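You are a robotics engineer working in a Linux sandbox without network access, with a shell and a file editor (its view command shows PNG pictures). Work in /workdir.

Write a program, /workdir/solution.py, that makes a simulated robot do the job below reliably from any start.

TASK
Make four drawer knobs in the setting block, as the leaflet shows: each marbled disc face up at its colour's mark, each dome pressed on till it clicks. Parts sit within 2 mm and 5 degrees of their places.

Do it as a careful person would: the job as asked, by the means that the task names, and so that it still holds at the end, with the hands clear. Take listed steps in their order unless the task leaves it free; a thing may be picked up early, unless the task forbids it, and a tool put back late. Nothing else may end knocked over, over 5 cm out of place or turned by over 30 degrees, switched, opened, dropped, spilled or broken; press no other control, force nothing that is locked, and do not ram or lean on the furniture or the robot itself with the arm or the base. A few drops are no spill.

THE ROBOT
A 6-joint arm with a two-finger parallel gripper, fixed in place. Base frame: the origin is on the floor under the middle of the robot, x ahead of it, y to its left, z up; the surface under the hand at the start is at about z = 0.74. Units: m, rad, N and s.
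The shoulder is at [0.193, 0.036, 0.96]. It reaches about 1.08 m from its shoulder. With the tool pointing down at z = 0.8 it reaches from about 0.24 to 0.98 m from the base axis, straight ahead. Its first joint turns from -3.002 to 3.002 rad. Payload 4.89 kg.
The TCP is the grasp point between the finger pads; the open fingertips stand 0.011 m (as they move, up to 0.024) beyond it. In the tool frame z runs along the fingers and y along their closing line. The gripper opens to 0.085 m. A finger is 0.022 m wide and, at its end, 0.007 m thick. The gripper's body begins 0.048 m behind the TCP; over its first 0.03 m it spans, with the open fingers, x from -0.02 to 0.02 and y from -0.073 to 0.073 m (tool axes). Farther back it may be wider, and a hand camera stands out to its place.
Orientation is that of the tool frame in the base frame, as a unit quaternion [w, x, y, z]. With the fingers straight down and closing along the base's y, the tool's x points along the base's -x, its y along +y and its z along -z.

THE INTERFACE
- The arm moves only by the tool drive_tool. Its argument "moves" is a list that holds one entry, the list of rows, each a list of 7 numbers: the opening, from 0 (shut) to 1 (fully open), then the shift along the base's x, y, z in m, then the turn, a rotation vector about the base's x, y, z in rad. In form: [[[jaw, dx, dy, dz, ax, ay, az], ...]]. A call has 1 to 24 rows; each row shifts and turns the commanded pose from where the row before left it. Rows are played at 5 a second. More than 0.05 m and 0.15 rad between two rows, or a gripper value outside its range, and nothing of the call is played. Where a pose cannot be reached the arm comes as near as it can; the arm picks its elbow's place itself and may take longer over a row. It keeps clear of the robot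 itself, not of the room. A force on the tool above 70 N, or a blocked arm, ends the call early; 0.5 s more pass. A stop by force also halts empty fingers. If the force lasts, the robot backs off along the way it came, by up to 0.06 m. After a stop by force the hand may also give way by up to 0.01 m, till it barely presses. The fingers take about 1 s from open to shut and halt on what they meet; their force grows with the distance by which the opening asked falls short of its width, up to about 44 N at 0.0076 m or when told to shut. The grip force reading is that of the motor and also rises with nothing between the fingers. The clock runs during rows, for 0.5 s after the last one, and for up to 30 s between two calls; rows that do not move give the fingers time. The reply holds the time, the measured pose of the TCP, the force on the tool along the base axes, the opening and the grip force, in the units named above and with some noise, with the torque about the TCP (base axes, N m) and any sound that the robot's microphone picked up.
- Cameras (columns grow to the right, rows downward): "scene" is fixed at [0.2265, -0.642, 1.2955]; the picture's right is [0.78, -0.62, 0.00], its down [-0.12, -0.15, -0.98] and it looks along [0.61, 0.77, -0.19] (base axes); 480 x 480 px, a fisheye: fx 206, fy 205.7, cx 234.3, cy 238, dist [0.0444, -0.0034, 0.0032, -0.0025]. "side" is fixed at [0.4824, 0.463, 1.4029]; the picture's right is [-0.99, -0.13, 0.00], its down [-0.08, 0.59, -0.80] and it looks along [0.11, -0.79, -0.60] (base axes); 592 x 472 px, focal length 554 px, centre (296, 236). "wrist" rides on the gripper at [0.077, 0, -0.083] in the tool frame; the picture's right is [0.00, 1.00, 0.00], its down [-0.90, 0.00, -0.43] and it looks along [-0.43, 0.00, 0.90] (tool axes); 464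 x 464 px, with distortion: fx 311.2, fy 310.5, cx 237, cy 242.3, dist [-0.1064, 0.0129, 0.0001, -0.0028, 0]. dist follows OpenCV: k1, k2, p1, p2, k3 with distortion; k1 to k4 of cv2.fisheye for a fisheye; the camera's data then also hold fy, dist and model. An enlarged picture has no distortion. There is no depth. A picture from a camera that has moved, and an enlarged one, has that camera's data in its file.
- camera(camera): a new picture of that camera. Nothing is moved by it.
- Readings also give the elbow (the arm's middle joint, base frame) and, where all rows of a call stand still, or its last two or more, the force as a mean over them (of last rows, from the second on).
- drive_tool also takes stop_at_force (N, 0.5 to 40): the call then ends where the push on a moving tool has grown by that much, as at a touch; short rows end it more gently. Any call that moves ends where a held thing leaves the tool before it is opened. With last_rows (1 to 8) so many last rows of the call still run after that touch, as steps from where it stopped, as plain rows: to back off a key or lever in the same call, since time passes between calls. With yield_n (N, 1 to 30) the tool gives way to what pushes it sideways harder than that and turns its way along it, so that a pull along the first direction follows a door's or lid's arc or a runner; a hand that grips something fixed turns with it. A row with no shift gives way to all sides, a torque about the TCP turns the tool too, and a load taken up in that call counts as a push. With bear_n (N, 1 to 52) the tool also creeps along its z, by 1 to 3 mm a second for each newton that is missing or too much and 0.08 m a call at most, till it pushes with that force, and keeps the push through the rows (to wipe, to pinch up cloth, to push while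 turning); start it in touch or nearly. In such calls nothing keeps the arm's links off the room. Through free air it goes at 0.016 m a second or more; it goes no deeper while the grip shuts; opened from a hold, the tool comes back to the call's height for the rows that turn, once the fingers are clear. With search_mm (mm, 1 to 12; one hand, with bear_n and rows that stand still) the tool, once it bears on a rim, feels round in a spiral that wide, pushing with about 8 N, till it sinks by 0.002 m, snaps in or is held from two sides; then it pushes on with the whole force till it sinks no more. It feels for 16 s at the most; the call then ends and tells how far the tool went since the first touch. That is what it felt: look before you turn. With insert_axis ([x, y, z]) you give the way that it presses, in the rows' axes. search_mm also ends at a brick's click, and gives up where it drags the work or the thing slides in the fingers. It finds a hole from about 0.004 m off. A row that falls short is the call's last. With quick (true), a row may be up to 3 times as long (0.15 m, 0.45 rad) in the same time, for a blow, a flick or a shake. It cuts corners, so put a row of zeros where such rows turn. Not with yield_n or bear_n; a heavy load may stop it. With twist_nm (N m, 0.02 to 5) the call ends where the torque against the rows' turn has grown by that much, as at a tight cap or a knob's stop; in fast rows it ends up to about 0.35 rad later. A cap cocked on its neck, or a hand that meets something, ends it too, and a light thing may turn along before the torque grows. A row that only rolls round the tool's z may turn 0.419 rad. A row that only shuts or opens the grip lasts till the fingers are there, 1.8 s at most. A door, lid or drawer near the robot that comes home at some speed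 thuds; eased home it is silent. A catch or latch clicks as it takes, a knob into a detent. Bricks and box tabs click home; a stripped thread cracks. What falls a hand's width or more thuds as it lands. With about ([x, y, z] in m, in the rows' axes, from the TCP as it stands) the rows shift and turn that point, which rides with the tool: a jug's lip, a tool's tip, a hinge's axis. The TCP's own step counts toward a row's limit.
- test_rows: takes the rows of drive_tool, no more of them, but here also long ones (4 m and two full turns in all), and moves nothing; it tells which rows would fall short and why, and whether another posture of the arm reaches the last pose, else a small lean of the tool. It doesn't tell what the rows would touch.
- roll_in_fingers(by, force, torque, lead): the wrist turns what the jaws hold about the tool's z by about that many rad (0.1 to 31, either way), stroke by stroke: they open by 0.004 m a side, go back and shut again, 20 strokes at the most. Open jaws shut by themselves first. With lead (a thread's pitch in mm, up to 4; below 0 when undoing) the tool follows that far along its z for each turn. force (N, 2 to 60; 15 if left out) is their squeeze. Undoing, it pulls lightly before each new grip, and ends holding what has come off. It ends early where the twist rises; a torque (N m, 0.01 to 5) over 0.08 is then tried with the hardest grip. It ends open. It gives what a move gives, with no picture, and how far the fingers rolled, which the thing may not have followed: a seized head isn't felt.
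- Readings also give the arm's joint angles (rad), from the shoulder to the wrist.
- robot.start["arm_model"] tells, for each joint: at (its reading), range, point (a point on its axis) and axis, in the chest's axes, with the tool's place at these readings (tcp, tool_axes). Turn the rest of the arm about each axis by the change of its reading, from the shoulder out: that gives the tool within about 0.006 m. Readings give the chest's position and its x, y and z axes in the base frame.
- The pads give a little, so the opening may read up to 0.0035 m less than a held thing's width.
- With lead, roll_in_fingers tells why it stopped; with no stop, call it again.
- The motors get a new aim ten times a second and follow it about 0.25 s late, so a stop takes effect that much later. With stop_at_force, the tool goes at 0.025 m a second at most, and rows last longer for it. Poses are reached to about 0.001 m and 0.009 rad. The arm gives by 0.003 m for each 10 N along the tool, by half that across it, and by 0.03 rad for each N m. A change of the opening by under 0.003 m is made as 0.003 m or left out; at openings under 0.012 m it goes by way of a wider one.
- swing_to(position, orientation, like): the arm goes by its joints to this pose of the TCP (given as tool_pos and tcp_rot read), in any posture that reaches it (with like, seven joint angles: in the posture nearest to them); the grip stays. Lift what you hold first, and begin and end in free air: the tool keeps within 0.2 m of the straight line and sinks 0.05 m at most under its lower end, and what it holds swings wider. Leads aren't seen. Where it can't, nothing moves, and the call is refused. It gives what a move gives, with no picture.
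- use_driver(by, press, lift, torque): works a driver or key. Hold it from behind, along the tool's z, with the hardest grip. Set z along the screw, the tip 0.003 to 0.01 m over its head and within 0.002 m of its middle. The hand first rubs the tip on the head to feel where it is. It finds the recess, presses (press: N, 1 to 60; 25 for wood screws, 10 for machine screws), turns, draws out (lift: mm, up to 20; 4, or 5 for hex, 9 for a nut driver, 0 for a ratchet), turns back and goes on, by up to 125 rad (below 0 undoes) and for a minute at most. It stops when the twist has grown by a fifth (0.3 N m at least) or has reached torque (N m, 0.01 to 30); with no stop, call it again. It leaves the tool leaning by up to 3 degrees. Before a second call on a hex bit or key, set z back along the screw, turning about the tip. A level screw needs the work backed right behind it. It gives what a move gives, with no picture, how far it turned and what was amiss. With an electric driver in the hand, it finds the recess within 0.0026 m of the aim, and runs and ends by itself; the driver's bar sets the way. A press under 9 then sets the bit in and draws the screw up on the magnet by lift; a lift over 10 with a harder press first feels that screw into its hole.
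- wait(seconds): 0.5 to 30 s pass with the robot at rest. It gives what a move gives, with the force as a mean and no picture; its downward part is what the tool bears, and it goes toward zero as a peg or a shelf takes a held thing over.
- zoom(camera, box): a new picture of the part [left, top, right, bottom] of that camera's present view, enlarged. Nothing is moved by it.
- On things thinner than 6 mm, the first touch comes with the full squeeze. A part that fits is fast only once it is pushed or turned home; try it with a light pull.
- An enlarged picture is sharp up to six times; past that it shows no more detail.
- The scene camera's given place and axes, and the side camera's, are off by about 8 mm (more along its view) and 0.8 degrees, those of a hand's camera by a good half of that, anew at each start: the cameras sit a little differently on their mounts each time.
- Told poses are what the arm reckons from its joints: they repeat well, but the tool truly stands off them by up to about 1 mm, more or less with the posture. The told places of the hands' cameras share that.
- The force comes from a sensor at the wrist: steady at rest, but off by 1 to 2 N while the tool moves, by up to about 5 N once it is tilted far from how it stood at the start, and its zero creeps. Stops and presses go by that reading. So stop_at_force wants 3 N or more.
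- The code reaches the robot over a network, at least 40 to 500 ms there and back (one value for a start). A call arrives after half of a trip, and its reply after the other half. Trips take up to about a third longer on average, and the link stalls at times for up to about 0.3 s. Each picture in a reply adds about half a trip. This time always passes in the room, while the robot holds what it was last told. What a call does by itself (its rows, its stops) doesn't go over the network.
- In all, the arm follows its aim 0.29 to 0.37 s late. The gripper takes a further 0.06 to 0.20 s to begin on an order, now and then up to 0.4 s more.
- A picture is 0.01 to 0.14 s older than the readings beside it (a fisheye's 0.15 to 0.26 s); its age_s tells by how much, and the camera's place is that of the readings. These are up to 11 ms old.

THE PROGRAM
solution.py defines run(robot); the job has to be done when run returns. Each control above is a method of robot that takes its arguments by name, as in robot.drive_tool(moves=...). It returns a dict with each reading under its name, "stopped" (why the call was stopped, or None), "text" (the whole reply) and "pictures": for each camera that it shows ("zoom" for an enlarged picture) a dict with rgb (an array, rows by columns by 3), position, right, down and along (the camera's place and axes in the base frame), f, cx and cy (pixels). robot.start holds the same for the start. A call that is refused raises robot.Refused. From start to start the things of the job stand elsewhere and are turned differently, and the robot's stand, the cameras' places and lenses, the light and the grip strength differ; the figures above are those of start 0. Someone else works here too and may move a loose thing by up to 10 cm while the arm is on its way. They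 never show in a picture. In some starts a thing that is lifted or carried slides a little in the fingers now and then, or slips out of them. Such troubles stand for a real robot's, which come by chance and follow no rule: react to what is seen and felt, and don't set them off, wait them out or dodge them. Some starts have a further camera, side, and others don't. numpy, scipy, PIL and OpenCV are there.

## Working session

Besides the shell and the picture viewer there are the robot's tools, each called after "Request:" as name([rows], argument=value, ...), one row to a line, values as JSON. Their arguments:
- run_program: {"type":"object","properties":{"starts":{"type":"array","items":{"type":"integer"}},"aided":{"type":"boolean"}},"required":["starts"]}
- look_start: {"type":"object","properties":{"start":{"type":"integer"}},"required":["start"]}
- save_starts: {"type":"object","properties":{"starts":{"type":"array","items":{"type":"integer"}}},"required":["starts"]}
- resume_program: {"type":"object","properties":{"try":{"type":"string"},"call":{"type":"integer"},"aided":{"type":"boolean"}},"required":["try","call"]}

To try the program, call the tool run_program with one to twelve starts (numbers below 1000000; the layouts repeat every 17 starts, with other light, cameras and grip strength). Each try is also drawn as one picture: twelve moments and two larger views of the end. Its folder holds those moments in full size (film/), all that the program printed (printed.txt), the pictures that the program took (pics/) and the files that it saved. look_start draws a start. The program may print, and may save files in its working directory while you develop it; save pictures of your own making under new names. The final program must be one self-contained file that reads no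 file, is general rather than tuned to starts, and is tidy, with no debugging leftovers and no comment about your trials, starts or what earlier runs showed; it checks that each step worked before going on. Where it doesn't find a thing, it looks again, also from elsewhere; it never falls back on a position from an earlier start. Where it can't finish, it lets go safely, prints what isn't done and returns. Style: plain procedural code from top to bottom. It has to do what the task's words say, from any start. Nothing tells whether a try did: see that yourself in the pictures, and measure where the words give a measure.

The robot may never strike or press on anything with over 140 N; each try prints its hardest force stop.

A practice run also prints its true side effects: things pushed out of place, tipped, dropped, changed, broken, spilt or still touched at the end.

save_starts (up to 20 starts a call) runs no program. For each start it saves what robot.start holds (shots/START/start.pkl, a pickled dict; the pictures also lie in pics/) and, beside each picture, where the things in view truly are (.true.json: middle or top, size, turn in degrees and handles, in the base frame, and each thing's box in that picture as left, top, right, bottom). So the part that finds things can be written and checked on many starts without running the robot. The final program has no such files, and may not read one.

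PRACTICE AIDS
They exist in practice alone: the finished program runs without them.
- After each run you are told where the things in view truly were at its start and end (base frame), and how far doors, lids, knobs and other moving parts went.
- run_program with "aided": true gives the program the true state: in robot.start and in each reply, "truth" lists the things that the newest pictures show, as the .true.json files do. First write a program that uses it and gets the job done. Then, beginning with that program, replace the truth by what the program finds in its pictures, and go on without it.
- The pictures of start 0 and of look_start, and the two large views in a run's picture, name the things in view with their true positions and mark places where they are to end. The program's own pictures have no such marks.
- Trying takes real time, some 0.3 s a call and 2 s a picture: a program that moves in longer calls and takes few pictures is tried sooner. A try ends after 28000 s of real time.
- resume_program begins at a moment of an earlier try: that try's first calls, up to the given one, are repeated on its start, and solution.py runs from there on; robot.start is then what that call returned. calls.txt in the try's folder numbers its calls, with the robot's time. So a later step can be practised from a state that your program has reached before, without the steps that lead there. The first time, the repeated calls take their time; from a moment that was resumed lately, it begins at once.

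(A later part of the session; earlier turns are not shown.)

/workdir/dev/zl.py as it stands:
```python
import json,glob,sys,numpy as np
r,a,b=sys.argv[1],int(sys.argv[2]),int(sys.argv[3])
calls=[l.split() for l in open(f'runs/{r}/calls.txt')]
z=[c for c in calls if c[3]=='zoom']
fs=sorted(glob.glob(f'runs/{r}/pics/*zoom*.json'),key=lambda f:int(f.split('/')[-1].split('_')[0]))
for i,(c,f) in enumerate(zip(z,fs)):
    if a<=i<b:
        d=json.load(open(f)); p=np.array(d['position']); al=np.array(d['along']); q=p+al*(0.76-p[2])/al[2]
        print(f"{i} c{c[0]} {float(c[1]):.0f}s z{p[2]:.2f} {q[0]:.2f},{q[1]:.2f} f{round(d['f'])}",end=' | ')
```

```bash
cd /workdir && cat src/c_find.py src/d_room.py
```

```text
# ---------------------------------------------------------------- finding things in views

def fit_level(views, model, seeds, jitter, tolerances):
    """The best pose of a level thing near the seeds, and the share of its edges that show."""
    if not len(seeds):
        return None, 0.0
    pose = refine(views, model, search(views, model, np.array(seeds), jitter, tolerances)[0], jitter)
    return pose, support(views, model, pose[None], tolerances[-1])[0]


def find_block(views, top, holes):
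    """Seeks the block wherever two patches of colour lie one pitch apart."""
    seeds = []
    for view in views:
        spots = []
        for mask in colour_masks(view).values():
            _, _, stats, centres = cv2.connectedComponentsWithStats(mask.astype(np.uint8))
            places = on_plane(view, centres, top)
            areas = stats[:, cv2.CC_STAT_AREA] * (np.linalg.norm(places - view.eye, axis=1) / view.f) ** 2
            spots += list(places[(areas > 80e-6) & (areas < 1500e-6)])
        for a, b in itertools.permutations(spots, 2):
            if 0.048 < flat_distance(a, b) < 0.076:
                frame = np.r_[a, math.atan2(b[1] - a[1], b[0] - a[0])]
                seeds += [np.r_[from_frame(frame, (-x, -MARK_Y, 0)), frame[3]] for x in HOLE_X[:3]]
    return fit_level(views, block_model(holes, border=True), seeds, (0.003, 0.003, 0, 0.04), (0.004, 0.002))


def browner_than_table(views, places, margin):
    """Tells for each place whether the views that show it show wood or brass there."""
    votes = 0
    for view in views:
        row, column, inside = pixel_index(view, project(view, places))
        brown = blueness(view)[row, column] < np.quantile(blueness(view), 0.7) - margin
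        votes = votes + inside * np.where(brown, 1, -1)
    return votes > 0


def find_outline(views, centre, reach, yaws, taken):
    """Seeks a board's outline in the midst of every stretch of wood but the taken places."""
    places = grid_round(centre, reach, 0.01)
    wood = browner_than_table(views, places + BOARD_HEIGHT * UP, 0.1)
    free = cv2.blur(wood.astype(np.float32), (9, 9)) > 0.6
    for place in taken:
        free &= flat_distance(places, place) > 0.1
    seeds = [np.r_[place, yaw] for place in places[free] for yaw in yaws]
    model = line_model([rectangle(BOARD_X, BOARD_Y, 0.7 * BOARD_HEIGHT, 0.024)], tint=-0.12)
    return fit_level(views, model, seeds, (0.004, 0.004, 0, 0.05), (0.005, 0.003))


def name_boards(views, outlines):
    """Tells the two boards apart, and which way each is turned, by what stands on them."""
    def best_turn(name, outline):
        discs = [circle((x, y, PEG_TOP + 0.004), SHAPES['disc'].radius) for x, y in PEGS[name]]
        model = line_model(board_details(name) + (discs if name == 'rack' else []))
        poses = outline + np.array([(0, 0, 0, 0), (0, 0, 0, math.pi)])
        scores = support(views, model, poses, 0.003)
        return poses[scores.argmax()], scores.max()

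    choices = [{name: best_turn(name, outline) for name, outline in zip(names, outlines)}
               for names in itertools.permutations(PEGS)]
    best = max(choices, key=lambda choice: sum(score for _, score in choice.values()))
    return {name: pose for name, (pose, _) in best.items()}


def find_leaflet(views, centre, way):
    """Seeks the leaflet round a place, with its print turned roughly toward the viewer."""
    seeds = [np.r_[place, yaw] for place in grid_round(centre, 0.36, 0.02).reshape(-1, 3)
             for yaw in way - math.pi / 2 + np.arange(-0.9, 0.91, 0.1)]
    return fit_level(views, leaflet_model(), seeds, (0.008, 0.008, 0, 0.04), (0.012, 0.006, 0.003))


def tilted_axes(tilt, count):
    return heading(np.arange(count) * 2 * math.pi / count) * math.sin(tilt) + UP * math.cos(tilt)


def resting_height(kind, axes):
    """How high a part's middle stands over its lowest point."""
    shape = SHAPES[kind]
    radius, height = np.array(shape.body + shape.stem).T / 1000
    upward = unit(np.asarray(axes))[..., 2:]
    return (radius * np.sqrt(1 - np.minimum(upward ** 2, 1)) - height * upward).max(-1)


def poses_from(middles, axes):
    """Every pairing of the middles with the axes."""
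    middles, axes = np.reshape(middles, (-1, 3)), np.reshape(axes, (-1, 3))
    return np.c_[np.repeat(middles, len(axes), 0), np.tile(axes, (len(middles), 1))]


def spot_parts(views, kind, centre, reach):
    """Rough poses and scores of what may be parts of this kind round a place on the table."""
    places = grid_round(centre, reach, 0.004).reshape(-1, 3)
    seeds = []
    for axes, lifts in ((UP, (0, 0.01, 0.02, 0.034)), (tilted_axes(*SHAPES[kind].toppled), (0.004,))):
        for lift in lifts:
            middles = places + (lift + resting_height(kind, axes).max()) * UP
            shown = np.all([pixel_index(view, project(view, middles))[2] for view in views], 0)
            if kind == 'blank':
                shown &= browner_than_table(views, middles, 0.2)
            seeds.append(poses_from(middles[shown], axes))
    seeds = np.concatenate(seeds)
    if not len(seeds):
        return []
    poses = search(views, part_model(kind, 20), seeds, (0.002, 0.002, 0.004, 0.2, 0.2, 0.2),
                   (0.002, 0.001), keep=12, apart=0.015)
    poses[:, 3:] = unit(poses[:, 3:])
    found = []
    for pose, score in zip(poses, support(views, part_model(kind, 40), poses, 0.001)):
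        if all(flat_distance(pose, other) > 0.024 for other, _ in found):
            found.append((pose, score))
    return found


def fit_part(views, kind, seeds, jitter=COARSE, outline=part_model):
    """The best pose of a round part near the seeds, and the share of its edges that show."""
    model = outline(kind, 72)
    poses = search(views, outline(kind, 32), seeds, jitter, (0.0015, 0.0007), keep=20)[:3]
    poses = np.array([refine(views, model, pose, jitter) for pose in poses])
    poses[:, 3:] = unit(poses[:, 3:])
    scores = support(views, model, poses, 0.0003)
    return poses[scores.argmax()], scores.max()


def seeds_round(kind, rough):
    """Poses of any tilt whose wall lies about where that of the rough pose does."""
    axes = [[UP], tilted_axes(0.4, 8), tilted_axes(1.03, 16)]
    if kind != 'disc':
        axes += [[-UP], tilted_axes(1.57, 16)]
    wall = np.mean(SHAPES[kind].wall)
    step = 0.002 if kind == 'disc' else 0.003
    places = [grid_round(rough[:3] + wall * rough[3:] + z * UP, 0.006, step)
              for z in np.arange(-0.009, 0.0091, step)]
    seeds = poses_from(places, np.concatenate([*axes, [rough[3:]]]))
    seeds[:, :3] -= wall * seeds[:, 3:]
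    return seeds


def face_of(views, pose, radius=0.012):
    """How much of each colour a round face shows, and how strongly it is marbled."""
    points = grid_round(0 * UP, radius, 0.0004).reshape(-1, 3)
    points = pose[:3] + points[flat_distance(points, UP) < radius] @ frame_about(pose[3:]).T
    shares = [colour_shares(view, points) for view in views]
    marbling = max(np.ptp(np.quantile(log_image(view)[pixel_index(view, project(view, points))[:2]],
                                      (0.1, 0.95), axis=0), axis=0).max() for view in views)
    return {name: np.mean([share[name] for share in shares]) for name in HUES}, marbling


def facing(view, pose):
    """The cosine between a part's axis and the way to the camera."""
    return unit(view.eye - pose[:3]) @ pose[3:]


def shows_bare_table(view, spot):
    """Tells whether a view has no edge longer than that of a speck."""
    smooth = cv2.GaussianBlur(log_image(view), (0, 0), 2)
    slope = np.hypot(*np.gradient(smooth, axis=(0, 1))).max(-1)
    stats = cv2.connectedComponentsWithStats((slope > 0.012).astype(np.uint8))[2]
    return stats[1:, 2:4].max(initial=0) * np.linalg.norm(spot - view.eye) / view.f < 0.014


# ---------------------------------------------------------------- room to move
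# What is in the way is kept as upright columns: x, y, turn, half length, half width, rounding
# and top.  The robot is a set of balls: x, y, z and radius.

def box_column(frame, xs, ys, height):
    x, y, top = from_frame(frame, (np.mean(xs), np.mean(ys), height))
    return x, y, frame[3], np.ptp(xs) / 2, np.ptp(ys) / 2, 0, top


def round_column(top, radius):
    return top[0], top[1], 0, 0, 0, radius, top[2]


def seated_pose(job, kind, hole):
    rim = 2 * SHAPES['blank'].half - HOLE_DEPTH
    foot = {'blank': -HOLE_DEPTH, 'disc': rim - CUP_DEPTH, 'dome': rim - CUP_DEPTH + 2 * SHAPES['disc'].half}
    return np.r_[from_frame(job.block, (HOLE_X[hole], 0, foot[kind] + SHAPES[kind].half)), UP]


def columns_of(job):
    """The table, then all that is known to stand on it."""
    columns = [round_column(job.table * UP, 9.0)]
    if job.block is not None:
        columns.append(box_column(job.block, BLOCK_X, BLOCK_Y, 0))
    for kind, hole in job.done:
        columns.append(round_column(seated_pose(job, kind, hole)[:3] + SHAPES[kind].half * UP,
                                    SHAPES[kind].radius))
    for name, board in job.boards.items():
        columns.append(box_column(board, BOARD_X, BOARD_Y, BOARD_HEIGHT))
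        columns += [round_column(from_frame(board, (x, y, PEG_TOP)), PEG_RADIUS) for x, y in PEGS[name]]
        if name == 'rack':
            columns.append(box_column(board, RACK_X, RACK_Y, RACK_TOP))
    if job.leaflet is not None:
        xs = -LEAFLET_HALF_WIDTH - 0.01, LEAFLET_HALF_WIDTH + 0.01
        columns += [box_column(job.leaflet, xs, (LEAFLET_LEAN * k / 6 - 0.005, LEAFLET_DEPTH),
                               LEAFLET_HEIGHT * (k + 1) / 6) for k in range(6)]
    for kind, pose in job.loose:
        columns.append(round_column(pose[:3] + resting_height(kind, -pose[3:]) * UP,
                                    SHAPES[kind].radius + 0.001 + 0.004 * flat_distance(pose[3:], UP)))
    return np.array(columns)


def column_gaps(columns, points):
    """How far each point lies beside and above each column."""
    x, y = points[..., :1] - columns[:, 0], points[..., 1:2] - columns[:, 1]
    c, s = np.cos(columns[:, 2]), np.sin(columns[:, 2])
    beside = np.hypot(np.maximum(abs(x * c + y * s) - columns[:, 3], 0),
                      np.maximum(abs(y * c - x * s) - columns[:, 4], 0)) - columns[:, 5]
    return beside, points[..., 2:] - columns[:, 6]


def least_gap(job, points):
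    """How near some points come to the table or anything on it; below zero if they are inside."""
    beside, above = column_gaps(columns_of(job), points)
    return np.maximum(np.where(beside > 0, beside, -1), above).min()


def closeness(columns, points, radii):
    """For each set of balls, a cost that grows near the columns and is infinite at a touch."""
    beside, above = column_gaps(columns, points)
    direct = np.hypot(np.maximum(beside, 0), np.maximum(above, 0)) - radii[:, None]
    gaps = np.maximum(direct, 3 * (above - radii[:, None])).min(1)
    return np.where(gaps < 0.0012, np.inf, 2 * np.maximum(1 - gaps / 0.006, 0) ** 2).sum(1)


def room_inside(job, points, place):
    """How far points lie inside the stretch between the robot and its work, which is free of walls."""
    known = [job.shoulder + 0.15 * heading(np.arange(8) * math.pi / 4), [place[:3]]]
    known += [from_frame(board, rectangle(BOARD_X, BOARD_Y)) for board in job.boards.values()]
    if job.block is not None:
        known.append(from_frame(job.block, rectangle(BLOCK_X, BLOCK_Y)))
    if job.leaflet is not None:
        known.append(from_frame(job.leaflet, [(-0.15, 0.08, 0), (0.15, 0.08, 0)]))
    ways = heading(np.arange(36) * math.pi / 18).T
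    return ((np.concatenate(known) @ ways).max(0) + 0.09 - points @ ways).min(-1)


def fingertip(gap):
    """How far the fingers end beyond the TCP."""
    return math.sqrt(0.0571 ** 2 - (gap / 2 - 0.006) ** 2) - 0.03258


def finger_points(gap):
    """Points on the ends of the fingers, at this gap and opened by the play."""
    sides = [(0, gap / 2), (0.012, gap / 2)]
    sides += [(back, (gap + PLAY) / 2 + 0.0075 + back / 3) for back in (0, 0.006, 0.012, 0.02)]
    return np.array([(x, sign * y, fingertip(gap) - back) for back, y in sides for sign in (-1, 1)
                     for x in np.linspace(-PAD_HALF_WIDTH, PAD_HALF_WIDTH, 4)])


def hand_balls(gap):
    knuckles = [(0, sign * y, z, radius) for sign in (-1, 1)
                for y, z, radius in ((gap / 2 + 0.022, -0.025, 0.021), (gap / 4 + 0.035, -0.058, 0.026))]
    body = [(0, 0, z, 0.047) for z in (-0.105, -0.145, -0.19)]
    return np.array(knuckles + body + [(0.082, 0, -0.094, 0.038), (0, 0, -HAND_LENGTH, 0.065)])


def arm_posture(job, positions, axes):
    """For poses of the tool: a cost of the posture (infinite out of reach) and points on the arm."""
    wrist = positions - HAND_LENGTH * axes[:, :, 2] - job.shoulder
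    pan = (np.arctan2(wrist[:, 1], wrist[:, 0])
           - np.arcsin(np.minimum(WRIST_OFFSET / flat_distance(wrist, 0 * UP), 1)))
    ahead, left = heading(pan), heading(pan + math.pi / 2)
    back = unit(np.cross(left, axes[:, :, 2]))
    knee = wrist + WRIST_LENGTH * back
    end = knee - WRIST_OFFSET * left
    span = np.linalg.norm(end, axis=1)
    lean = np.arctan2((end * ahead).sum(1), end[:, 2]) - np.arccos(np.clip(
        (UPPER_ARM ** 2 + span ** 2 - FOREARM ** 2) / (2 * UPPER_ARM * span), -1, 1))
    elbow = UPPER_ARM * (np.sin(lean)[:, None] * ahead + np.cos(lean)[:, None] * UP)
    roll = np.arccos(np.clip((back * axes[:, :, 0]).sum(1), -1, 1))
    reached = (0.165 < span) & (span < UPPER_ARM + FOREARM - 0.008) & (roll < 2.85) & (axes[:, 2, 2] < -0.3)
    cost = 0.1 * roll ** 2 + 5 * np.maximum(-0.22 - lean, 0) + 20 * abs(span - np.clip(span, 0.21, 0.77))
    return np.where(reached, cost, np.inf), np.stack([knee, end, 0.7 * end + 0.3 * elbow], 1) + job.shoulder


def pose_costs(job, positions, axes, gap, place):
    """How awkward poses of the tool near a place are; infinite if out of reach or in touch."""
    costs, arm = arm_posture(job, positions, axes)
    columns, hand, fingers = columns_of(job), hand_balls(gap), finger_points(gap)
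    radii = np.r_[hand[:, 3], np.full(arm.shape[1], 0.065)]
    todo = np.flatnonzero(np.isfinite(costs))
    for some in (todo[k:k + 500] for k in range(0, len(todo), 500)):
        turned = axes[some].transpose(0, 2, 1)
        balls = np.concatenate([positions[some, None] + hand[:, :3] @ turned, arm[some]], 1)
        allowed = room_inside(job, balls, place) > radii
        allowed[:, len(hand):] |= arm[some, :, 2] - radii[-1] > job.table + CLUTTER_HEIGHT
        near = column_gaps(columns, positions[some])[0].min(0) < 0.07
        costs[some] += np.where(allowed.all(1), closeness(columns, balls, radii), np.inf)
        costs[some] += closeness(columns[near], positions[some, None] + fingers @ turned, 0 * fingers[:, 0])
    return costs


def room_round(job, places):
    return column_gaps(columns_of(job)[1:], places)[0].min(-1)


def room_round_block(job, places):
    return column_gaps(np.array([box_column(job.block, BLOCK_X, BLOCK_Y, 0)]), places[..., :3])[0][..., 0]


def free_spots(job):
    """Places between the robot and its work where a part may be set down, best first."""
    places = grid_round(np.r_[job.block[:2], job.table], 0.4, 0.02).reshape(-1, 3)
    room, out = room_round(job, places), flat_distance(places, job.shoulder)
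    costs = abs(room - 0.11) + 0.1 * flat_distance(places, job.block) + np.maximum(0.42 - out, 0)
    costs[(room < 0.075) | (room_inside(job, places, job.block) < 0.12)] = np.inf
    spots = []
    while len(spots) < 6 and np.isfinite(costs.min()):
        spots.append(places[costs.argmin()])
        costs[flat_distance(places, spots[-1]) < 0.06] = np.inf
    return spots
```

```bash
cd /workdir && cat src/a_geom.py src/b_vision.py
```

```text
"""Makes four drawer knobs in the setting block: blanks, then discs, then domes.

Everything is found with the wrist camera, by fitting the known shapes of the parts to the
edges in its pictures.  A part's pose is six numbers: its middle and its axis (the way that
points up in the finished knob).  The pose of a flat thing is x, y, z and its turn.
"""
import contextlib
import itertools
import math
from types import SimpleNamespace

import cv2
import numpy as np
from scipy.optimize import least_squares
from scipy.spatial.transform import Rotation

# ---------------------------------------------------------------- the things of the job

UP = np.array([0.0, 0.0, 1.0])
HUES = {'gold': 38, 'teal': 188, 'purple': 260, 'pink': 330}

# The block's pose is the middle of its row of holes, on its top; the marks lie toward -y.
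BLOCK_HEIGHT = 0.032
BLOCK_X, BLOCK_Y = (-0.125, 0.125), (-0.049, 0.035)
HOLE_X = (np.arange(4) - 1.5) * 0.062
HOLE_RADIUS, HOLE_DEPTH = 0.00728, 0.0145
MARK_Y, MARK_HALF_LENGTH, MARK_HALF_WIDTH = -0.039, 0.01885, 0.007

CUP_DEPTH = 0.009

# A board's pose is its middle on the table.  One bears the rack and the discs, one the domes.
BOARD_X, BOARD_Y, BOARD_HEIGHT = (-0.1193, 0.1193), (-0.0673, 0.0673), 0.009
RACK_X, RACK_Y, RACK_TOP = (-0.112, 0.112), (0.0185, 0.0575), 0.021
PEG_RADIUS, PEG_TOP = 0.011, 0.018
PEGS = {'rack': [(x, -0.038) for x in (-0.087, -0.029, 0.029, 0.087)],
        'domes': [(x, y) for x in (-0.059, 0.030) for y in (-0.038, 0.038)]}

# The leaflet's pose is the middle of its lower edge; it leans back toward +y.
LEAFLET_HALF_WIDTH, LEAFLET_LEAN, LEAFLET_DEPTH, LEAFLET_HEIGHT = 0.211, 0.15, 0.2, 0.265

# Round things.  Profiles are (radius, height over the middle) in mm; wall is the straight
# part that the fingers take; rings are further edges seen from above, with the half of each
# that shows well: the one nearer to the camera (1), the farther one (-1) or both (0).
SHAPES = {
    'blank': SimpleNamespace(
        radius=0.0194, half=0.01675, wall=(0.0045, 0.0163), toppled=(1.03, 12),
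        body=[(19.15, 4.15), (19.45, 5.3), (19.45, 16.25), (18.95, 16.75)],
        stem=[(6.4, -16.75), (7.0, -16.1), (7.0, 4.0)], rings=[(17.2, 16.05, -1)]),
    'disc': SimpleNamespace(
        radius=0.0165, half=0.002, wall=(-0.002, 0.002), toppled=(0.45, 4),
        body=[(16.4, -2.0), (16.4, 2.0)], stem=[], rings=[(16.35, 2.0, 1)]),
    'dome': SimpleNamespace(
        radius=0.0169, half=0.0083, wall=(-0.0077, 0.003), toppled=(1.57, 7),
        body=[(16.2, -8.3), (16.85, -7.7), (16.85, 3.0), (16.45, 4.05), (15.3, 5.25), (13.2, 6.45),
              (10.0, 7.4), (4.4, 8.3)], stem=[], rings=[]),
}
CUP_RINGS = [(17.9, 16.75, 1), (17.2, 16.05, 0), (17.15, 7.75, 0)]
RIM_RINGS = [(17.9, 16.75, 1), (19.45, 16.25, 1)]

HOME = {'blank': 'rack', 'disc': 'rack', 'dome': 'domes'}

# Tilts at which a part may be let go on the table, best first.  It then stands, falls upright
# or lies so that the next grasp can turn it further.
RESTING_TILTS = {'blank': (0, 1.03, 1.3, 1.5), 'disc': (0, 0.5, 1.0, 1.3, 1.4),
                 'dome': (0, 0.25, 0.5, math.pi / 2)}

# ---------------------------------------------------------------- the robot

FULL_GAP, PAD_HALF_WIDTH = 0.085, 0.011
HAND_LENGTH, WRIST_LENGTH, WRIST_OFFSET = 0.242, 0.1, 0.134
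UPPER_ARM, FOREARM = 0.425, 0.392
JOINT_STEP = math.radians(0.1)
PLAY = 0.008            # how much wider than a part the fingers open round it
TRAVEL_HEIGHT = 0.078   # the empty fingers travel this far over the table, above finished knobs
LOOSE_HEIGHT = 0.04     # a carried part keeps over this height, which no part on the table reaches
LANE = 0.075            # parts are carried along the block this far from its row of holes
CLUTTER_HEIGHT = 0.2    # what the arm allows for beyond the work

# How far the numbers of a part's pose are varied in a fit.
COARSE, FINE = (0.002,) * 3 + (0.15,) * 3, (0.001,) * 3 + (0.06,) * 3

rng = np.random.default_rng(0)


class Setback(Exception):
    """A step did not work; the job goes on after a new look."""


# ---------------------------------------------------------------- geometry

def unit(v):
    return v / (np.linalg.norm(v, axis=-1, keepdims=True) + 1e-12)


def wrap(angle):
    return (angle + math.pi) % (2 * math.pi) - math.pi


def heading(yaw):
    """The level unit vector (or vectors) at this turn."""
    return np.stack([np.cos(yaw), np.sin(yaw), 0 * np.asarray(yaw, float)], -1)


def turn_of(rotvec):
    return Rotation.from_rotvec(rotvec).as_matrix()


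def rotvec_of(matrix):
    return Rotation.from_matrix(matrix).as_rotvec()


def angle_between(a, b):
    return math.acos(np.clip(unit(a) @ unit(b), -1, 1))


def flat_distance(a, b):
    return np.linalg.norm(np.asarray(a)[..., :2] - np.asarray(b)[..., :2], axis=-1)


def frame_about(axis):
    """Axes whose third is the given one and whose second is level."""
    side = unit(np.cross(UP, axis)) if abs(axis[2]) < 0.9999 else np.array([0.0, 1.0, 0.0])
    return np.array([np.cross(side, axis), side, axis]).T


def from_frame(frame, points):
    """Points given in a flat thing's frame, in the base frame."""
    return np.asarray(points) @ turn_of(frame[3] * UP).T + frame[:3]


def to_frame(frame, points):
    return (np.asarray(points) - frame[:3]) @ turn_of(frame[3] * UP)


def grid_round(centre, reach, step):
    """A level square grid of points."""
    line = np.arange(-reach, reach + step / 2, step)
    x, y = np.meshgrid(line, line)
    return np.stack([x, y, 0 * x], -1) + centre


# ---------------------------------------------------------------- pictures

def make_view(picture, mount):
    """An enlarged picture with its camera, corrected by the mount's shift and turn."""
    axes = np.array([picture['right'], picture['down'], picture['along']]).T
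    return SimpleNamespace(
        picture=picture, rgb=picture['rgb'], f=picture['f'], cache={},
        centre=np.array([picture['cx'], picture['cy']]) - 0.5,
        eye=picture['position'] + axes @ mount[:3], axes=axes @ turn_of(mount[3:]))


def project(view, points):
    local = (points - view.eye) @ view.axes
    return view.centre + view.f * local[..., :2] / np.maximum(local[..., 2:], 1e-3)


def rays(view, pixels):
    flat = (np.asarray(pixels) - view.centre) / view.f
    return unit(np.concatenate([flat, np.ones_like(flat[..., :1])], -1) @ view.axes.T)


def on_plane(view, pixels, z):
    ray = rays(view, pixels)
    return view.eye + ray * (z - view.eye[2]) / np.minimum(ray[..., 2:], -0.05)


def pixel_index(view, pixels):
    """Row, column, and whether the place lies in the picture."""
    top = np.array(view.rgb.shape[1::-1]) - 3
    index = np.rint(np.clip(pixels, 2, top)).astype(int)
    return index[..., 1], index[..., 0], ((pixels > 2) & (pixels < top)).all(-1)


def log_image(view):
    if 'log' not in view.cache:
        view.cache['log'] = np.log(view.rgb.astype(np.float32) + 25)
    return view.cache['log']


def blueness(view):
    """High on the clear domes, low on wood and lowest on brass, in light and shade alike."""
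    if 'blue' not in view.cache:
        image = log_image(view)
        view.cache['blue'] = cv2.GaussianBlur(image[..., 2] - image[..., 0], (0, 0), 1.2)
    return view.cache['blue']


def colour_masks(view):
    """Where the picture shows each of the four colours."""
    if 'colours' not in view.cache:
        smooth = cv2.GaussianBlur(view.rgb.astype(np.float32) / 255, (0, 0), 0.7)
        hue, saturation, value = cv2.split(cv2.cvtColor(smooth, cv2.COLOR_RGB2HSV))
        view.cache['colours'] = {
            name: (abs((hue - middle + 180) % 360 - 180) < 24) & (value > 0.12)
            & (saturation > (0.58 if name == 'gold' else 0.3)) for name, middle in HUES.items()}
    return view.cache['colours']


def colour_shares(view, points):
    row, column, _ = pixel_index(view, project(view, points))
    return {name: mask[row, column].mean() for name, mask in colour_masks(view).items()}


def edge_maps(view, spread):
    """For twelve directions: how sure an edge lies within spread pixels, from 0 to 255."""
    if 'edges' not in view.cache:
        smooth = cv2.GaussianBlur(log_image(view), (0, 0), 0.8)
        gx, gy = (cv2.Sobel(smooth, -1, 1 - k, k, scale=1 / 8) for k in (0, 1))
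        y, x = np.mgrid[-5:6, -5:6]
        slopes, peaks = np.empty((2, 12, *gx.shape[:2]), np.float32)
        for layer, (c, s, _) in enumerate(heading(np.arange(12) * math.pi / 12)):
            kernel = np.exp(-(x * c + y * s) ** 2 / 0.7 - (y * c - x * s) ** 2 / 10)
            slope = cv2.filter2D(gx * float(c) + gy * float(s), -1, kernel / kernel.sum())
            slope = np.sqrt(cv2.transform(slope * slope, np.ones((1, 3))))
            sides = [np.roll(slope, (round(k * s), round(k * c)), (0, 1)) for k in (-4, 4)]
            slopes[layer], peaks[layer] = slope, slope - np.minimum(*sides)
        noise, steepest = float(np.quantile(slopes[:, ::4, ::4], 0.4)) + 0.0005, slopes.max(0) + 1e-9
        sure = (np.clip((peak - 2 * noise) / (2 * noise + 0.008), 0, 1) * (slope / steepest) ** 3
                for slope, peak in zip(slopes, peaks))
        view.cache['edges'] = np.array([np.rint(255 * layer).astype(np.uint8) for layer in sure])
    spread = max(1, round(spread))
    if spread not in view.cache:
        disk = cv2.getStructuringElement(cv2.MORPH_ELLIPSE, (2 * spread - 1,) * 2)
        view.cache[spread] = np.array([cv2.GaussianBlur(cv2.dilate(layer, disk), (0, 0), 0.6 * spread)
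                                       for layer in view.cache['edges']])
    return view.cache[spread]


def without_marbling(view, place):
    """A view of a place without the edges that lie within a patch of one colour."""
    def disk(radius):
        size = 2 * max(round(radius * view.f / np.linalg.norm(place - view.eye)), 1) + 1
        return cv2.getStructuringElement(cv2.MORPH_ELLIPSE, (size, size))

    edge_maps(view, 1)
    within = sum(cv2.erode(cv2.dilate(mask.astype(np.uint8), disk(0.003)), disk(0.0045))
                 for mask in colour_masks(view).values())
    return SimpleNamespace(**{**vars(view), 'cache': {'edges': view.cache['edges'] * (within == 0)}})


# ---------------------------------------------------------------- outlines
# A model takes a view and many poses.  For each it gives points on the edges that should
# show, the stretch of edge that each point stands for (zero if hidden; it runs clockwise
# as the camera sees it), and the step in blueness that is expected on crossing it inward.

def turned_outline(eye, poses, profile, count):
    """The outline of a convex body of revolution."""
    radius, height = np.array(profile).T / 1000
    middle, axis = poses[:, None, :3], unit(poses[:, None, 3:])
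    above = ((eye - middle) * axis).sum(-1, keepdims=True)
    beside = eye - middle - above * axis
    distance = np.linalg.norm(beside, axis=-1, keepdims=True)
    near = unit(beside)
    side = np.cross(axis, near)
    angles = (np.arange(count)[:, None] + 0.5) * 2 * math.pi / count
    steep = (radius - distance * np.cos(angles)) / np.maximum((above - height) * np.sign(above), 1e-4)
    ring = steep.argmax(-1)[..., None]
    points = [middle + height[ring] * axis
              + radius[ring] * (np.cos(angles) * near + np.sin(angles) * side)]
    along = [(np.sin(angles) * near - np.cos(angles) * side)
             * np.sign(above) * radius[ring] * 2 * math.pi / count]
    wall = height[radius == radius.max()]
    if len(wall) == 2:
        cosine = np.minimum(radius.max() / (distance + 1e-9), 1)
        pieces = math.ceil((wall[1] - wall[0]) * count / (2 * math.pi * radius.max()))
        length = (wall[1] - wall[0]) / pieces
        levels = wall[0] + (np.arange(pieces)[:, None] + 0.5) * length
        for sign in (-1, 1):
            outward = cosine * near + sign * np.sqrt(1 - cosine ** 2) * side
            points.append(middle + levels * axis + radius.max() * outward)
            along.append(-sign * length * axis * (cosine < 1) + 0 * levels)
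    return np.concatenate(points, 1), np.concatenate(along, 1)


def part_model(kind, count, rings=None):
    shape = SHAPES[kind]
    tint = {'dome': 0.05, 'blank': -0.15}.get(kind, 0)

    def model(view, poses):
        middle, axis = poses[:, None, :3], unit(poses[:, None, 3:])
        above = ((view.eye - middle) * axis).sum(-1, keepdims=True)
        pieces = [(*turned_outline(view.eye, poses, shape.body, count), tint)]

        def off_axis(points, height):
            level = ((points - middle) * axis).sum(-1, keepdims=True)
            crossing = points + (view.eye - points) * (height - level) / np.maximum(above - level, 1e-4)
            return np.linalg.norm(crossing - middle - height * axis, axis=-1, keepdims=True)

        for radius, height, side in rings or shape.rings:
            points, along = turned_outline(view.eye, poses, [(radius, height)], count)
            half = np.cos((np.arange(count) + 0.5) * 2 * math.pi / count) * side >= 0
            shows = (off_axis(points[:, half], shape.half) < radius / 999) & (above > shape.half + 0.02)
            pieces.append((points[:, half], along[:, half] * shows, 0))
        if shape.stem:
            points, along = turned_outline(view.eye, poses, shape.stem, count // 3)
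            under = ((points - middle) * axis).sum(-1, keepdims=True) < shape.wall[0] - 0.001
            pieces.append((points, along * under * (off_axis(points, shape.wall[0]) > shape.radius), 0))
        return (np.concatenate([p[0] for p in pieces], 1), np.concatenate([p[1] for p in pieces], 1),
                np.concatenate([np.full(p[0].shape[1], p[2]) for p in pieces]))
    return model


def held_model(kind, count):
    """A part in the tool's frame, against any ground, without the edges that run along the pads."""
    whole = part_model(kind, count, CUP_RINGS if kind == 'blank' else None)
    width = SHAPES[kind].radius * (0.95 if kind == 'blank' else 0.85)

    def model(view, poses):
        points, along, tint = whole(view, poses)
        return points, along * (abs(points[..., 1:2] - poses[:, None, 1:2]) < width), 0 * tint
    return model


def near_side_model(kind, count):
    """The side of a blank that shows past a part held over it."""
    whole = part_model(kind, count, RIM_RINGS)

    def model(view, poses):
        points, along, tint = whole(view, poses)
        near = (points - poses[:, None, :3]) @ unit(np.cross(UP, view.axes[:, 0]))
        return points, along * (near[..., None] > -0.002), tint
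    return model


def line_model(loops, feet=(), tint=0.0):
    """The model of closed lines on a level thing; of feet, only the sides facing the camera show."""
    starts = np.concatenate([*loops, *feet])
    ends = np.concatenate([np.roll(loop, -1, 0) for loop in (*loops, *feet)])
    always = np.arange(len(starts)) < sum(len(loop) for loop in loops)

    def model(view, poses):
        axes = turn_of(-poses[:, 3:] * UP)
        points, along = poses[:, None, :3] + (starts + ends) / 2 @ axes, (starts - ends) @ axes
        in_front = (np.cross(UP, along) * (view.eye - points)).sum(-1) > 0
        return points, along * (always | in_front)[..., None], np.full(len(starts), tint)
    return model


def polygon(corners, step):
    return np.concatenate([np.linspace(a, b, round(np.linalg.norm(b - a) / step), endpoint=False)
                           for a, b in zip(np.array(corners), np.roll(corners, -1, 0))])


def rectangle(xs, ys, z=0.0, step=0.012):
    return polygon([(xs[0], ys[0], z), (xs[1], ys[0], z), (xs[1], ys[1], z), (xs[0], ys[1], z)], step)


def circle(centre, radius, count=20):
    angles = (np.arange(count) + 0.5) * 2 * math.pi / count - math.pi / 2
    return heading(angles) * radius / math.cos(math.pi / count) + centre


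def block_model(holes, border=False):
    """The block's marks, with the given holes and, if asked, the border of its top."""
    straight = MARK_HALF_LENGTH - MARK_HALF_WIDTH
    half = np.concatenate([circle((straight, 0, 0), MARK_HALF_WIDTH)[:10],
                           [(x, MARK_HALF_WIDTH, 0) for x in np.linspace(straight, -straight, 9)[1:-1]]])
    loops = [np.concatenate([half, -half]) + (x, MARK_Y, 0) for x in HOLE_X]
    loops += [circle((HOLE_X[k], 0, 0), HOLE_RADIUS) for k in holes]
    return line_model(loops + ([rectangle(BLOCK_X, BLOCK_Y)] if border else []))


def board_details(name):
    if name == 'rack':
        return [rectangle(RACK_X, RACK_Y, RACK_TOP)]
    return [circle((x, y, PEG_TOP), PEG_RADIUS, 10) for x, y in PEGS[name]]


def board_model(name):
    return line_model([rectangle(BOARD_X, BOARD_Y, BOARD_HEIGHT), *board_details(name)],
                      feet=[rectangle(BOARD_X, BOARD_Y)])


def leaflet_model():
    width, depth, height = LEAFLET_HALF_WIDTH, LEAFLET_LEAN, LEAFLET_HEIGHT
    return line_model([polygon([(-width, 0, 0), (width, 0, 0), (width, depth, height),
                                (-width, depth, height)], 0.04)])


# ---------------------------------------------------------------- fitting

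def picture_outline(view, model, poses):
    """A model's edges in a picture: pixels, inward normals, lengths in pixels and tints."""
    points, along, tint = model(view, poses)
    pixels = project(view, points)
    stretch = (project(view, points + 0.01 * along) - pixels) * 100
    length = np.linalg.norm(stretch, axis=-1)
    return pixels, stretch[..., ::-1] * (-1, 1) / (length[..., None] + 1e-9), length, tint


def support(views, model, poses, tolerance):
    """For each pose, the share of the model's edges that the views show within the tolerance."""
    total = 0
    for view in views:
        scale = view.f / max((poses[:, :3].mean(0) - view.eye) @ view.axes[:, 2], 0.05)
        pixels, inward, length, tint = picture_outline(view, model, poses)
        row, column, inside = pixel_index(view, pixels)
        direction = np.rint(np.arctan2(inward[..., 1], inward[..., 0]) * 12 / math.pi).astype(int) % 12
        found = edge_maps(view, min(tolerance * scale, 12))[direction, row, column] / 255
        if tint.any():
            offset = inward * (2 + (tolerance + 0.0005) * scale)
            step = (blueness(view)[pixel_index(view, pixels + offset)[:2]]
                    - blueness(view)[pixel_index(view, pixels - offset)[:2]])
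            agrees = np.where(tint == 0, 1, np.clip(step / np.where(tint == 0, 1, tint), -1, 1))
            found = found * (0.55 + 0.45 * agrees)
        total = total + (np.where(inside, found, 0.2) * length).sum(1) / (length.sum(1) + 1e-9)
    return total / len(views)


def search(views, model, seeds, jitter, tolerances, keep=6, apart=0.0):
    """Climbs from the best seeds to the poses with most support; gives them, best first."""
    scores = np.concatenate([support(views, model, seeds[k:k + 500], tolerances[0])
                             for k in range(0, len(seeds), 500)])
    poses = []
    while len(poses) < keep and scores.max() > 0:
        poses.append(seeds[scores.argmax()])
        alike = (abs(seeds - poses[-1]) <= 2 * np.asarray(jitter) + 1e-9).all(1)
        scores[alike | (flat_distance(seeds, poses[-1]) < apart)] = -1
    poses = np.array(poses or seeds[:1])
    for tolerance in tolerances:
        for size in (1, 0.7, 0.5, 0.3):
            steps = rng.normal(size=(len(poses), 50, len(jitter))) * jitter
            steps[:, 0] = 0
            trials = poses[:, None] + steps * size * tolerance / tolerances[0]
            scores = support(views, model, trials.reshape(-1, len(jitter)), tolerance).reshape(-1, 50)
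            poses = trials[np.arange(len(poses)), scores.argmax(1)]
    return poses[np.argsort(-scores.max(1))]


def nearest_edges(view, model, pose, reach):
    """For each model point, the picture's edge within reach pixels, its normal and its weight."""
    pixels, inward, length, _ = (item[0] for item in picture_outline(view, model, pose[None]))
    if 'smooth' not in view.cache:
        view.cache['smooth'] = cv2.GaussianBlur(view.rgb.astype(np.float32), (0, 0), 0.8)
    offsets = np.arange(-math.ceil(reach) - 1.5, math.ceil(reach) + 1.6, 0.5)
    lines = pixels[:, None] + offsets[:, None] * inward[:, None]
    sideways = inward[:, None, ::-1] * (-1, 1)
    profile = sum(cv2.remap(view.cache['smooth'], (lines + k * sideways).astype(np.float32), None,
                            cv2.INTER_CUBIC, borderMode=cv2.BORDER_REPLICATE) for k in (-1.5, 0, 1.5))
    slope = np.linalg.norm(profile[:, 2:] - profile[:, :-2], axis=-1) / 3
    before, here, after, offsets = slope[:, :-2], slope[:, 1:-1], slope[:, 2:], offsets[2:-2]
    merit = (here >= before) * (here > after) * np.sqrt(here) * np.exp(-0.5 * (offsets / reach) ** 2)
    best = np.arange(len(pixels)), merit.argmax(1)
    bend = np.minimum(before[best] - 2 * here[best] + after[best], -1e-6)
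    shift = offsets[best[1]] + np.clip(0.25 * (before[best] - after[best]) / bend, -0.5, 0.5)
    weight = np.minimum(here[best] / 6, 1) * (merit[best] > 0) * pixel_index(view, pixels)[2]
    return pixels + shift[:, None] * inward, inward, weight * np.minimum(length / length.mean(), 1)


def edge_errors(view, model, pose, edges):
    pixels, normals, weights = edges
    return ((project(view, model(view, pose[None])[0][0]) - pixels) * normals).sum(1) * weights


def refine(views, model, pose, slack, reaches=(4, 3, 2)):
    """Fits a pose to the edges near it; slack tells how far each number may easily move."""
    slack, change = np.asarray(slack, float), np.zeros(len(pose))
    for reach in reaches:
        edges = [nearest_edges(view, model, pose + change * slack, reach) for view in views]
        change = least_squares(
            lambda c: np.concatenate([edge_errors(view, model, pose + c * slack, found)
                                      for view, found in zip(views, edges)] + [0.3 * c]),
            change, loss='cauchy', f_scale=reach / 3, max_nfev=12).x
    return pose + change * slack
```

```bash
cd /workdir && cmp solution.py runs/024_start147/solution.py && echo same; cat dev/data.py; python dev/zl.py 024_start147 0 16; echo; python dev/zl.py 024_start147 100 260
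```

```text
same
import pickle,glob,os,time
import json,sys
for _f in sorted(glob.glob('/workdir/src/[a-z]_*.py')): exec(compile(open(_f).read(),_f,'exec'))
np.set_printoptions(precision=2,suppress=True,linewidth=170)
def load(run,tag): return [pickle.load(open(f,'rb')) for f in sorted(glob.glob(f'{run}/k*_{tag}.pkl'))]
def truth(run): return pickle.load(open(f'{run}/T.pkl','rb'))
def tblock(T):
    tb=[t for t in T if 'setting block' in t['name']][0]; y=math.radians(tb['yaw'])
    return np.r_[np.array(tb['centre'])+[-0.007*math.sin(y),0.007*math.cos(y),0.016],y]
def mount(run):
    f=f'{run}/mount.npy'
    if not os.path.exists(f):
        x0=tblock(truth(run)); m=block_model(range(4)); V=[make_view(k['pic'],np.zeros(6)) for k in load(run,'cal')]; E=[]
        for v in V:
            seeds=np.array([np.r_[p,x0[3]] for z in (-.006,0,.006) for p in grid_round(x0[:3]+z*UP,.012,.003).reshape(-1,3)])
            x=search([v],m,seeds,(.002,.002,.003,.02),(.002,.001),3)[0]; x=refine([v],m,x,(.002,.002,.002,.02)); E.append(nearest_edges(v,m,x,2))
        o=least_squares(lambda p:np.concatenate([edge_errors(make_view(v.picture,p[:6]),m,p[6:],e) for v,e in zip(V,E)]),np.r_[np.zeros(6),x0],loss='cauchy',f_scale=.4,x_scale=1e-3)
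        print(run,o.x[:6]*1000,(o.x[6:]-x0)*1000,np.median(abs(o.fun)).round(3)); np.save(f,o.x[:6])
    return np.load(f)
def overlay(v,model,pose,col=(255,0,0),im=None):
    im=v.rgb.copy() if im is None else im
    px,n,l,_=picture_outline(v,model,pose[None])
    for q,w in zip(px[0],l[0]):
        if w>0 and abs(q).max()<2000: cv2.circle(im,tuple(np.round(q*8).astype(int).tolist()),8,col,-1,cv2.LINE_AA,3)
    return im
def label(im,s): cv2.putText(im,s,(3,16),0,.55,(255,0,0),2); return im
def sheet(ims,n,sz,out='/workdir/my/m.png'):
    ims=[cv2.resize(i,(sz,sz),interpolation=cv2.INTER_AREA) for i in ims]
    while len(ims)%n: ims.append(ims[0]*0)
    cv2.imwrite(out,np.vstack([np.hstack(ims[i:i+n]) for i in range(0,len(ims),n)])[:,:,::-1])
RUNS=[f'/workdir/runs/005_start{s}' for s in (1,3,5,6,7,8,10,11,12,13,14)]

def rdir(run): return run if '/' in run else '/workdir/runs/'+run
def getjob(run,call=99999):
    fs=[f for f in sorted(glob.glob(rdir(run)+'/job*.pkl')) if int(os.path.basename(f)[3:7])<=call]
    return SimpleNamespace(**pickle.load(open(fs[-1],'rb')))
def zview(run,n,mt=None):
    f=sorted(glob.glob(rdir(run)+'/pics/*_zoom.png'),key=lambda f:int(os.path.basename(f).split('_')[0]))[n]
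    p={k:np.array(v) if isinstance(v,list) else v for k,v in json.load(open(f[:-3]+'json')).items()}; p['rgb']=cv2.imread(f)[:,:,::-1].copy(); p['n']=n
    return make_view(p,getjob(run).mount if mt is None else mt)
0 c3 2s z1.18 0.72,0.09 f269 | 1 c6 5s z1.16 0.65,0.32 f269 | 2 c9 10s z1.16 0.71,-0.15 f269 | 3 c12 15s z0.96 0.65,-0.31 f319 | 4 c15 18s z0.98 0.63,-0.32 f377 | 5 c18 20s z0.91 0.66,-0.34 f349 | 6 c21 23s z0.96 0.63,-0.33 f320 | 7 c24 28s z1.14 0.64,-0.66 f269 | 8 c27 30s z1.14 0.82,-0.43 f269 | 9 c30 32s z1.14 0.93,-0.15 f269 | 10 c33 34s z1.17 0.73,-0.12 f269 | 11 c36 36s z1.17 0.65,-0.33 f269 | 12 c39 39s z1.17 0.52,-0.50 f269 | 13 c42 48s z1.06 0.89,-0.09 f401 | 14 c45 51s z1.06 0.88,-0.18 f402 | 15 c48 56s z0.94 0.79,-0.13 f1080 | 
100 c492 694s z0.96 0.65,-0.26 f1090 | 101 c495 697s z0.99 0.79,-0.28 f894 | 102 c498 700s z0.93 0.70,-0.17 f1081 | 103 c501 704s z0.93 0.67,-0.25 f1089 | 104 c504 709s z1.06 0.49,-0.55 f401 | 105 c507 712s z1.06 0.42,-0.60 f403 | 106 c510 717s z0.93 0.31,-0.47 f1081 | 107 c513 720s z0.93 0.24,-0.50 f1090 | 108 c516 723s z0.88 0.27,-0.48 f1143 | 109 c519 727s z0.87 0.32,-0.58 f917 | 110 c530 748s z0.91 0.70,-0.26 f837 | 111 c531 748s z0.91 0.70,-0.26 f966 | 112 c542 760s z0.98 0.74,-0.28 f1188 | 113 c557 788s z1.06 0.49,-0.55 f402 | 114 c560 791s z1.06 0.42,-0.60 f403 | 115 c563 795s z0.93 0.46,-0.40 f1080 | 116 c566 799s z0.93 0.41,-0.45 f1080 | 117 c569 802s z0.88 0.43,-0.42 f1133 | 118 c572 807s z0.91 0.47,-0.46 f980 | 119 c587 827s z0.93 0.66,-0.30 f833 | 120 c588 828s z0.93 0.66,-0.30 f966 | 121 c599 840s z0.97 0.69,-0.33 f1178 | 122 c617 873s z1.06 0.48,-0.55 f403 | 123 c620 876s z1.06 0.42,-0.60 f403 | 124 c623 881s z0.93 0.43,-0.54 f1081 | 125 c626 884s z0.93 0.36,-0.58 f1088 | 126 c629 888s z0.88 0.39,-0.56 f1132 |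 127 c632 892s z0.91 0.42,-0.60 f988 | 128 c645 912s z0.92 0.61,-0.34 f832 | 129 c646 912s z0.92 0.61,-0.34 f959 | 130 c657 925s z0.97 0.65,-0.37 f1178 | 131 c673 953s z1.06 0.49,-0.55 f402 | 132 c676 956s z1.06 0.42,-0.60 f404 | 133 c679 961s z0.93 0.42,-0.36 f1088 | 134 c682 964s z0.93 0.36,-0.41 f1081 | 135 c685 968s z0.88 0.38,-0.39 f1174 | 136 c688 973s z1.06 0.82,-0.29 f401 | 137 c691 976s z1.06 0.79,-0.36 f401 | 138 c694 980s z0.94 0.74,-0.16 f1081 | 139 c697 984s z0.94 0.72,-0.23 f1080 | 140 c700 988s z0.92 0.71,-0.23 f1089 | 141 c703 992s z0.92 0.68,-0.30 f1082 | 142 c706 995s z0.88 0.69,-0.26 f1167 | 143 c709 999s z1.06 0.95,-0.35 f404 | 144 c712 1002s z1.06 0.91,-0.42 f400 | 145 c715 1007s z0.92 0.71,-0.22 f1090 | 146 c718 1010s z0.92 0.67,-0.30 f1081 | 147 c721 1014s z0.88 0.69,-0.26 f1177 | 148 c724 1017s z1.06 0.69,-0.23 f401 | 149 c727 1021s z1.06 0.66,-0.31 f401 | 150 c730 1025s z0.94 0.60,-0.22 f1082 | 151 c733 1028s z0.94 0.57,-0.28 f1089 | 152 c736 1032s z0.88 0.58,-0.25 f1082 | 153 c739 1036s z0.92 0.71,-0.22 f1088 | 154 c742 1039s z0.92 0.67,-0.30 f1081 | 155 c745 1042s z0.88 0.69,-0.26 f1166 | 156 c748 1046s z1.05 0.87,-0.15 f401 | 157 c751 1050s z1.05 0.85,-0.23 f401 | 158 c754 1054s z0.94 0.66,-0.14 f1088 | 159 c757 1057s z0.94 0.64,-0.21 f1090 | 160 c760 1062s z0.92 0.71,-0.22 f1079 | 161 c763 1065s z0.92 0.67,-0.30 f1088 | 162 c766 1069s z0.88 0.69,-0.26 f1186 | 163 c769 1073s z1.05 0.76,-0.43 f403 | 164 c772 1076s z1.06 0.72,-0.50 f402 | 165 c775 1081s z0.92 0.71,-0.22 f1080 | 166 c778 1084s z0.92 0.68,-0.30 f1082 | 167 c781 1088s z0.88 0.69,-0.26 f1164 | 168 c784 1093s z1.06 0.56,-0.67 f402 | 169 c787 1097s z1.06 0.50,-0.72 f402 | 170 c790 1101s z0.93 0.35,-0.67 f1089 | 171 c793 1104s z0.93 0.30,-0.68 f1088 | 172 c796 1109s z0.93 0.53,-0.46 f1080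 | 173 c799 1112s z0.93 0.48,-0.52 f1081 | 174 c802 1116s z0.88 0.50,-0.48 f1102 | 175 c805 1120s z0.93 0.45,-0.54 f1080 | 176 c808 1123s z0.93 0.38,-0.58 f1081 | 177 c811 1126s z0.99 0.51,-0.70 f887 | 178 c814 1131s z1.06 0.41,-0.44 f401 | 179 c817 1135s z1.06 0.34,-0.48 f401 | 180 c820 1139s z0.93 0.31,-0.51 f1081 | 181 c823 1142s z0.93 0.25,-0.53 f1081 | 182 c826 1146s z0.95 0.45,-0.52 f1080 | 183 c829 1149s z0.95 0.39,-0.56 f1080 | 184 c832 1152s z0.89 0.42,-0.54 f1086 | 185 c835 1157s z0.93 0.27,-0.22 f1089 | 186 c838 1162s z0.93 0.17,-0.28 f1082 | 187 c841 1167s z1.06 0.60,-0.46 f402 | 188 c844 1171s z1.06 0.55,-0.52 f402 | 189 c847 1176s z1.06 0.35,-0.66 f403 | 190 c850 1179s z1.06 0.28,-0.68 f402 | 191 c853 1183s z0.93 0.35,-0.73 f1081 | 192 c856 1186s z0.93 0.30,-0.73 f1081 | 193 c859 1190s z0.94 0.19,-0.50 f1081 | 194 c862 1193s z0.94 0.14,-0.50 f1081 | 195 c865 1197s z0.93 0.33,-0.56 f1080 | 196 c868 1199s z0.94 0.28,-0.57 f1081 | 197 c871 1204s z1.06 0.70,-0.31 f402 | 198 c874 1208s z1.06 0.66,-0.38 f401 | 199 c877 1212s z0.94 0.60,-0.22 f1080 | 200 c880 1215s z0.94 0.57,-0.28 f1089 | 201 c883 1219s z0.88 0.58,-0.25 f1082 | 202 c886 1222s z0.93 0.71,-0.23 f1079 | 203 c889 1226s z0.93 0.68,-0.30 f1081 | 204 c892 1229s z0.88 0.69,-0.26 f1174 | 205 c895 1234s z1.06 0.89,-0.42 f401 | 206 c898 1237s z1.06 0.85,-0.49 f403 | 207 c901 1242s z0.92 0.71,-0.22 f1081 | 208 c904 1245s z0.92 0.67,-0.30 f1082 | 209 c907 1249s z0.88 0.69,-0.26 f1177 | 210 c910 1254s z1.06 0.51,-0.20 f403 | 211 c913 1257s z1.06 0.45,-0.28 f401 | 212 c916 1262s z0.93 0.33,-0.15 f1088 | 213 c919 1267s z0.93 0.25,-0.24 f1081 | 214 c922 1274s z0.93 0.33,-0.12 f1080 | 215 c925 1278s z0.93 0.26,-0.22 f1087 | 216 c928 1284s z0.93 0.35,-0.10 f1081 | 217 c931 1289s z0.93 0.29,-0.20 f1081 | 218 c934 1295s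 z1.06 0.80,-0.10 f401 | 219 c937 1298s z1.06 0.79,-0.18 f403 | 220 c940 1303s z0.93 0.71,-0.23 f1081 | 221 c943 1306s z0.93 0.68,-0.30 f1081 | 222 c946 1310s z0.88 0.69,-0.26 f1175 | 223 c949 1315s z1.06 0.59,-0.53 f402 | 224 c952 1318s z1.06 0.53,-0.58 f402 | 225 c955 1323s z1.06 0.61,-0.73 f403 | 226 c958 1326s z1.06 0.54,-0.78 f401 | 227 c961 1332s z1.05 0.37,-0.34 f401 | 228 c964 1337s z1.06 0.26,-0.41 f403 | 229 c967 1342s z0.93 0.30,-0.18 f1090 | 230 c970 1346s z0.93 0.21,-0.26 f1090 | 231 c973 1350s z0.96 0.35,-0.31 f893 | 232 c976 1355s z0.93 0.23,-0.25 f1081 | 233 c979 1359s z0.93 0.14,-0.29 f1088 | 234 c982 1364s z0.93 0.20,-0.27 f1090 | 235 c985 1367s z0.93 0.13,-0.29 f1088 | 236 c988 1373s z1.06 0.67,-0.41 f401 | 237 c991 1376s z1.05 0.62,-0.48 f401 | 238 c994 1382s z1.06 0.67,-0.06 f404 | 239 c997 1386s z1.06 0.66,-0.14 f403 | 240 c1000 1390s z0.93 0.68,-0.16 f1090 | 241 c1003 1394s z0.93 0.66,-0.23 f1089 | 242 c1006 1398s z0.94 0.64,-0.18 f1080 | 243 c1009 1402s z0.94 0.62,-0.25 f1082 | 244 c1012 1405s z0.88 0.62,-0.21 f1101 | 245 c1015 1409s z0.93 0.71,-0.18 f1081 | 246 c1018 1412s z0.93 0.69,-0.26 f1089 | 247 c1021 1417s z1.06 0.91,0.14 f402 | 248 c1024 1420s z1.06 0.93,0.08 f403 | 249 c1027 1424s z0.93 0.76,0.02 f1082 | 250 c1030 1428s z0.93 0.76,-0.05 f1082 | 251 c1034 1433s z0.97 0.60,-0.43 f1181 | 252 c1043 1449s z1.06 0.64,-0.39 f402 | 253 c1046 1452s z1.06 0.59,-0.45 f403 | 254 c1049 1457s z1.06 0.49,-0.55 f401 | 255 c1052 1460s z1.06 0.42,-0.60 f402 | 256 c1055 1465s z0.93 0.33,-0.54 f1080 | 257 c1058 1468s z0.93 0.27,-0.55 f1089 | 258 c1061 1472s z0.93 0.41,-0.37 f1088 | 259 c1064 1475s z0.93 0.35,-0.42 f1082 | 
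```

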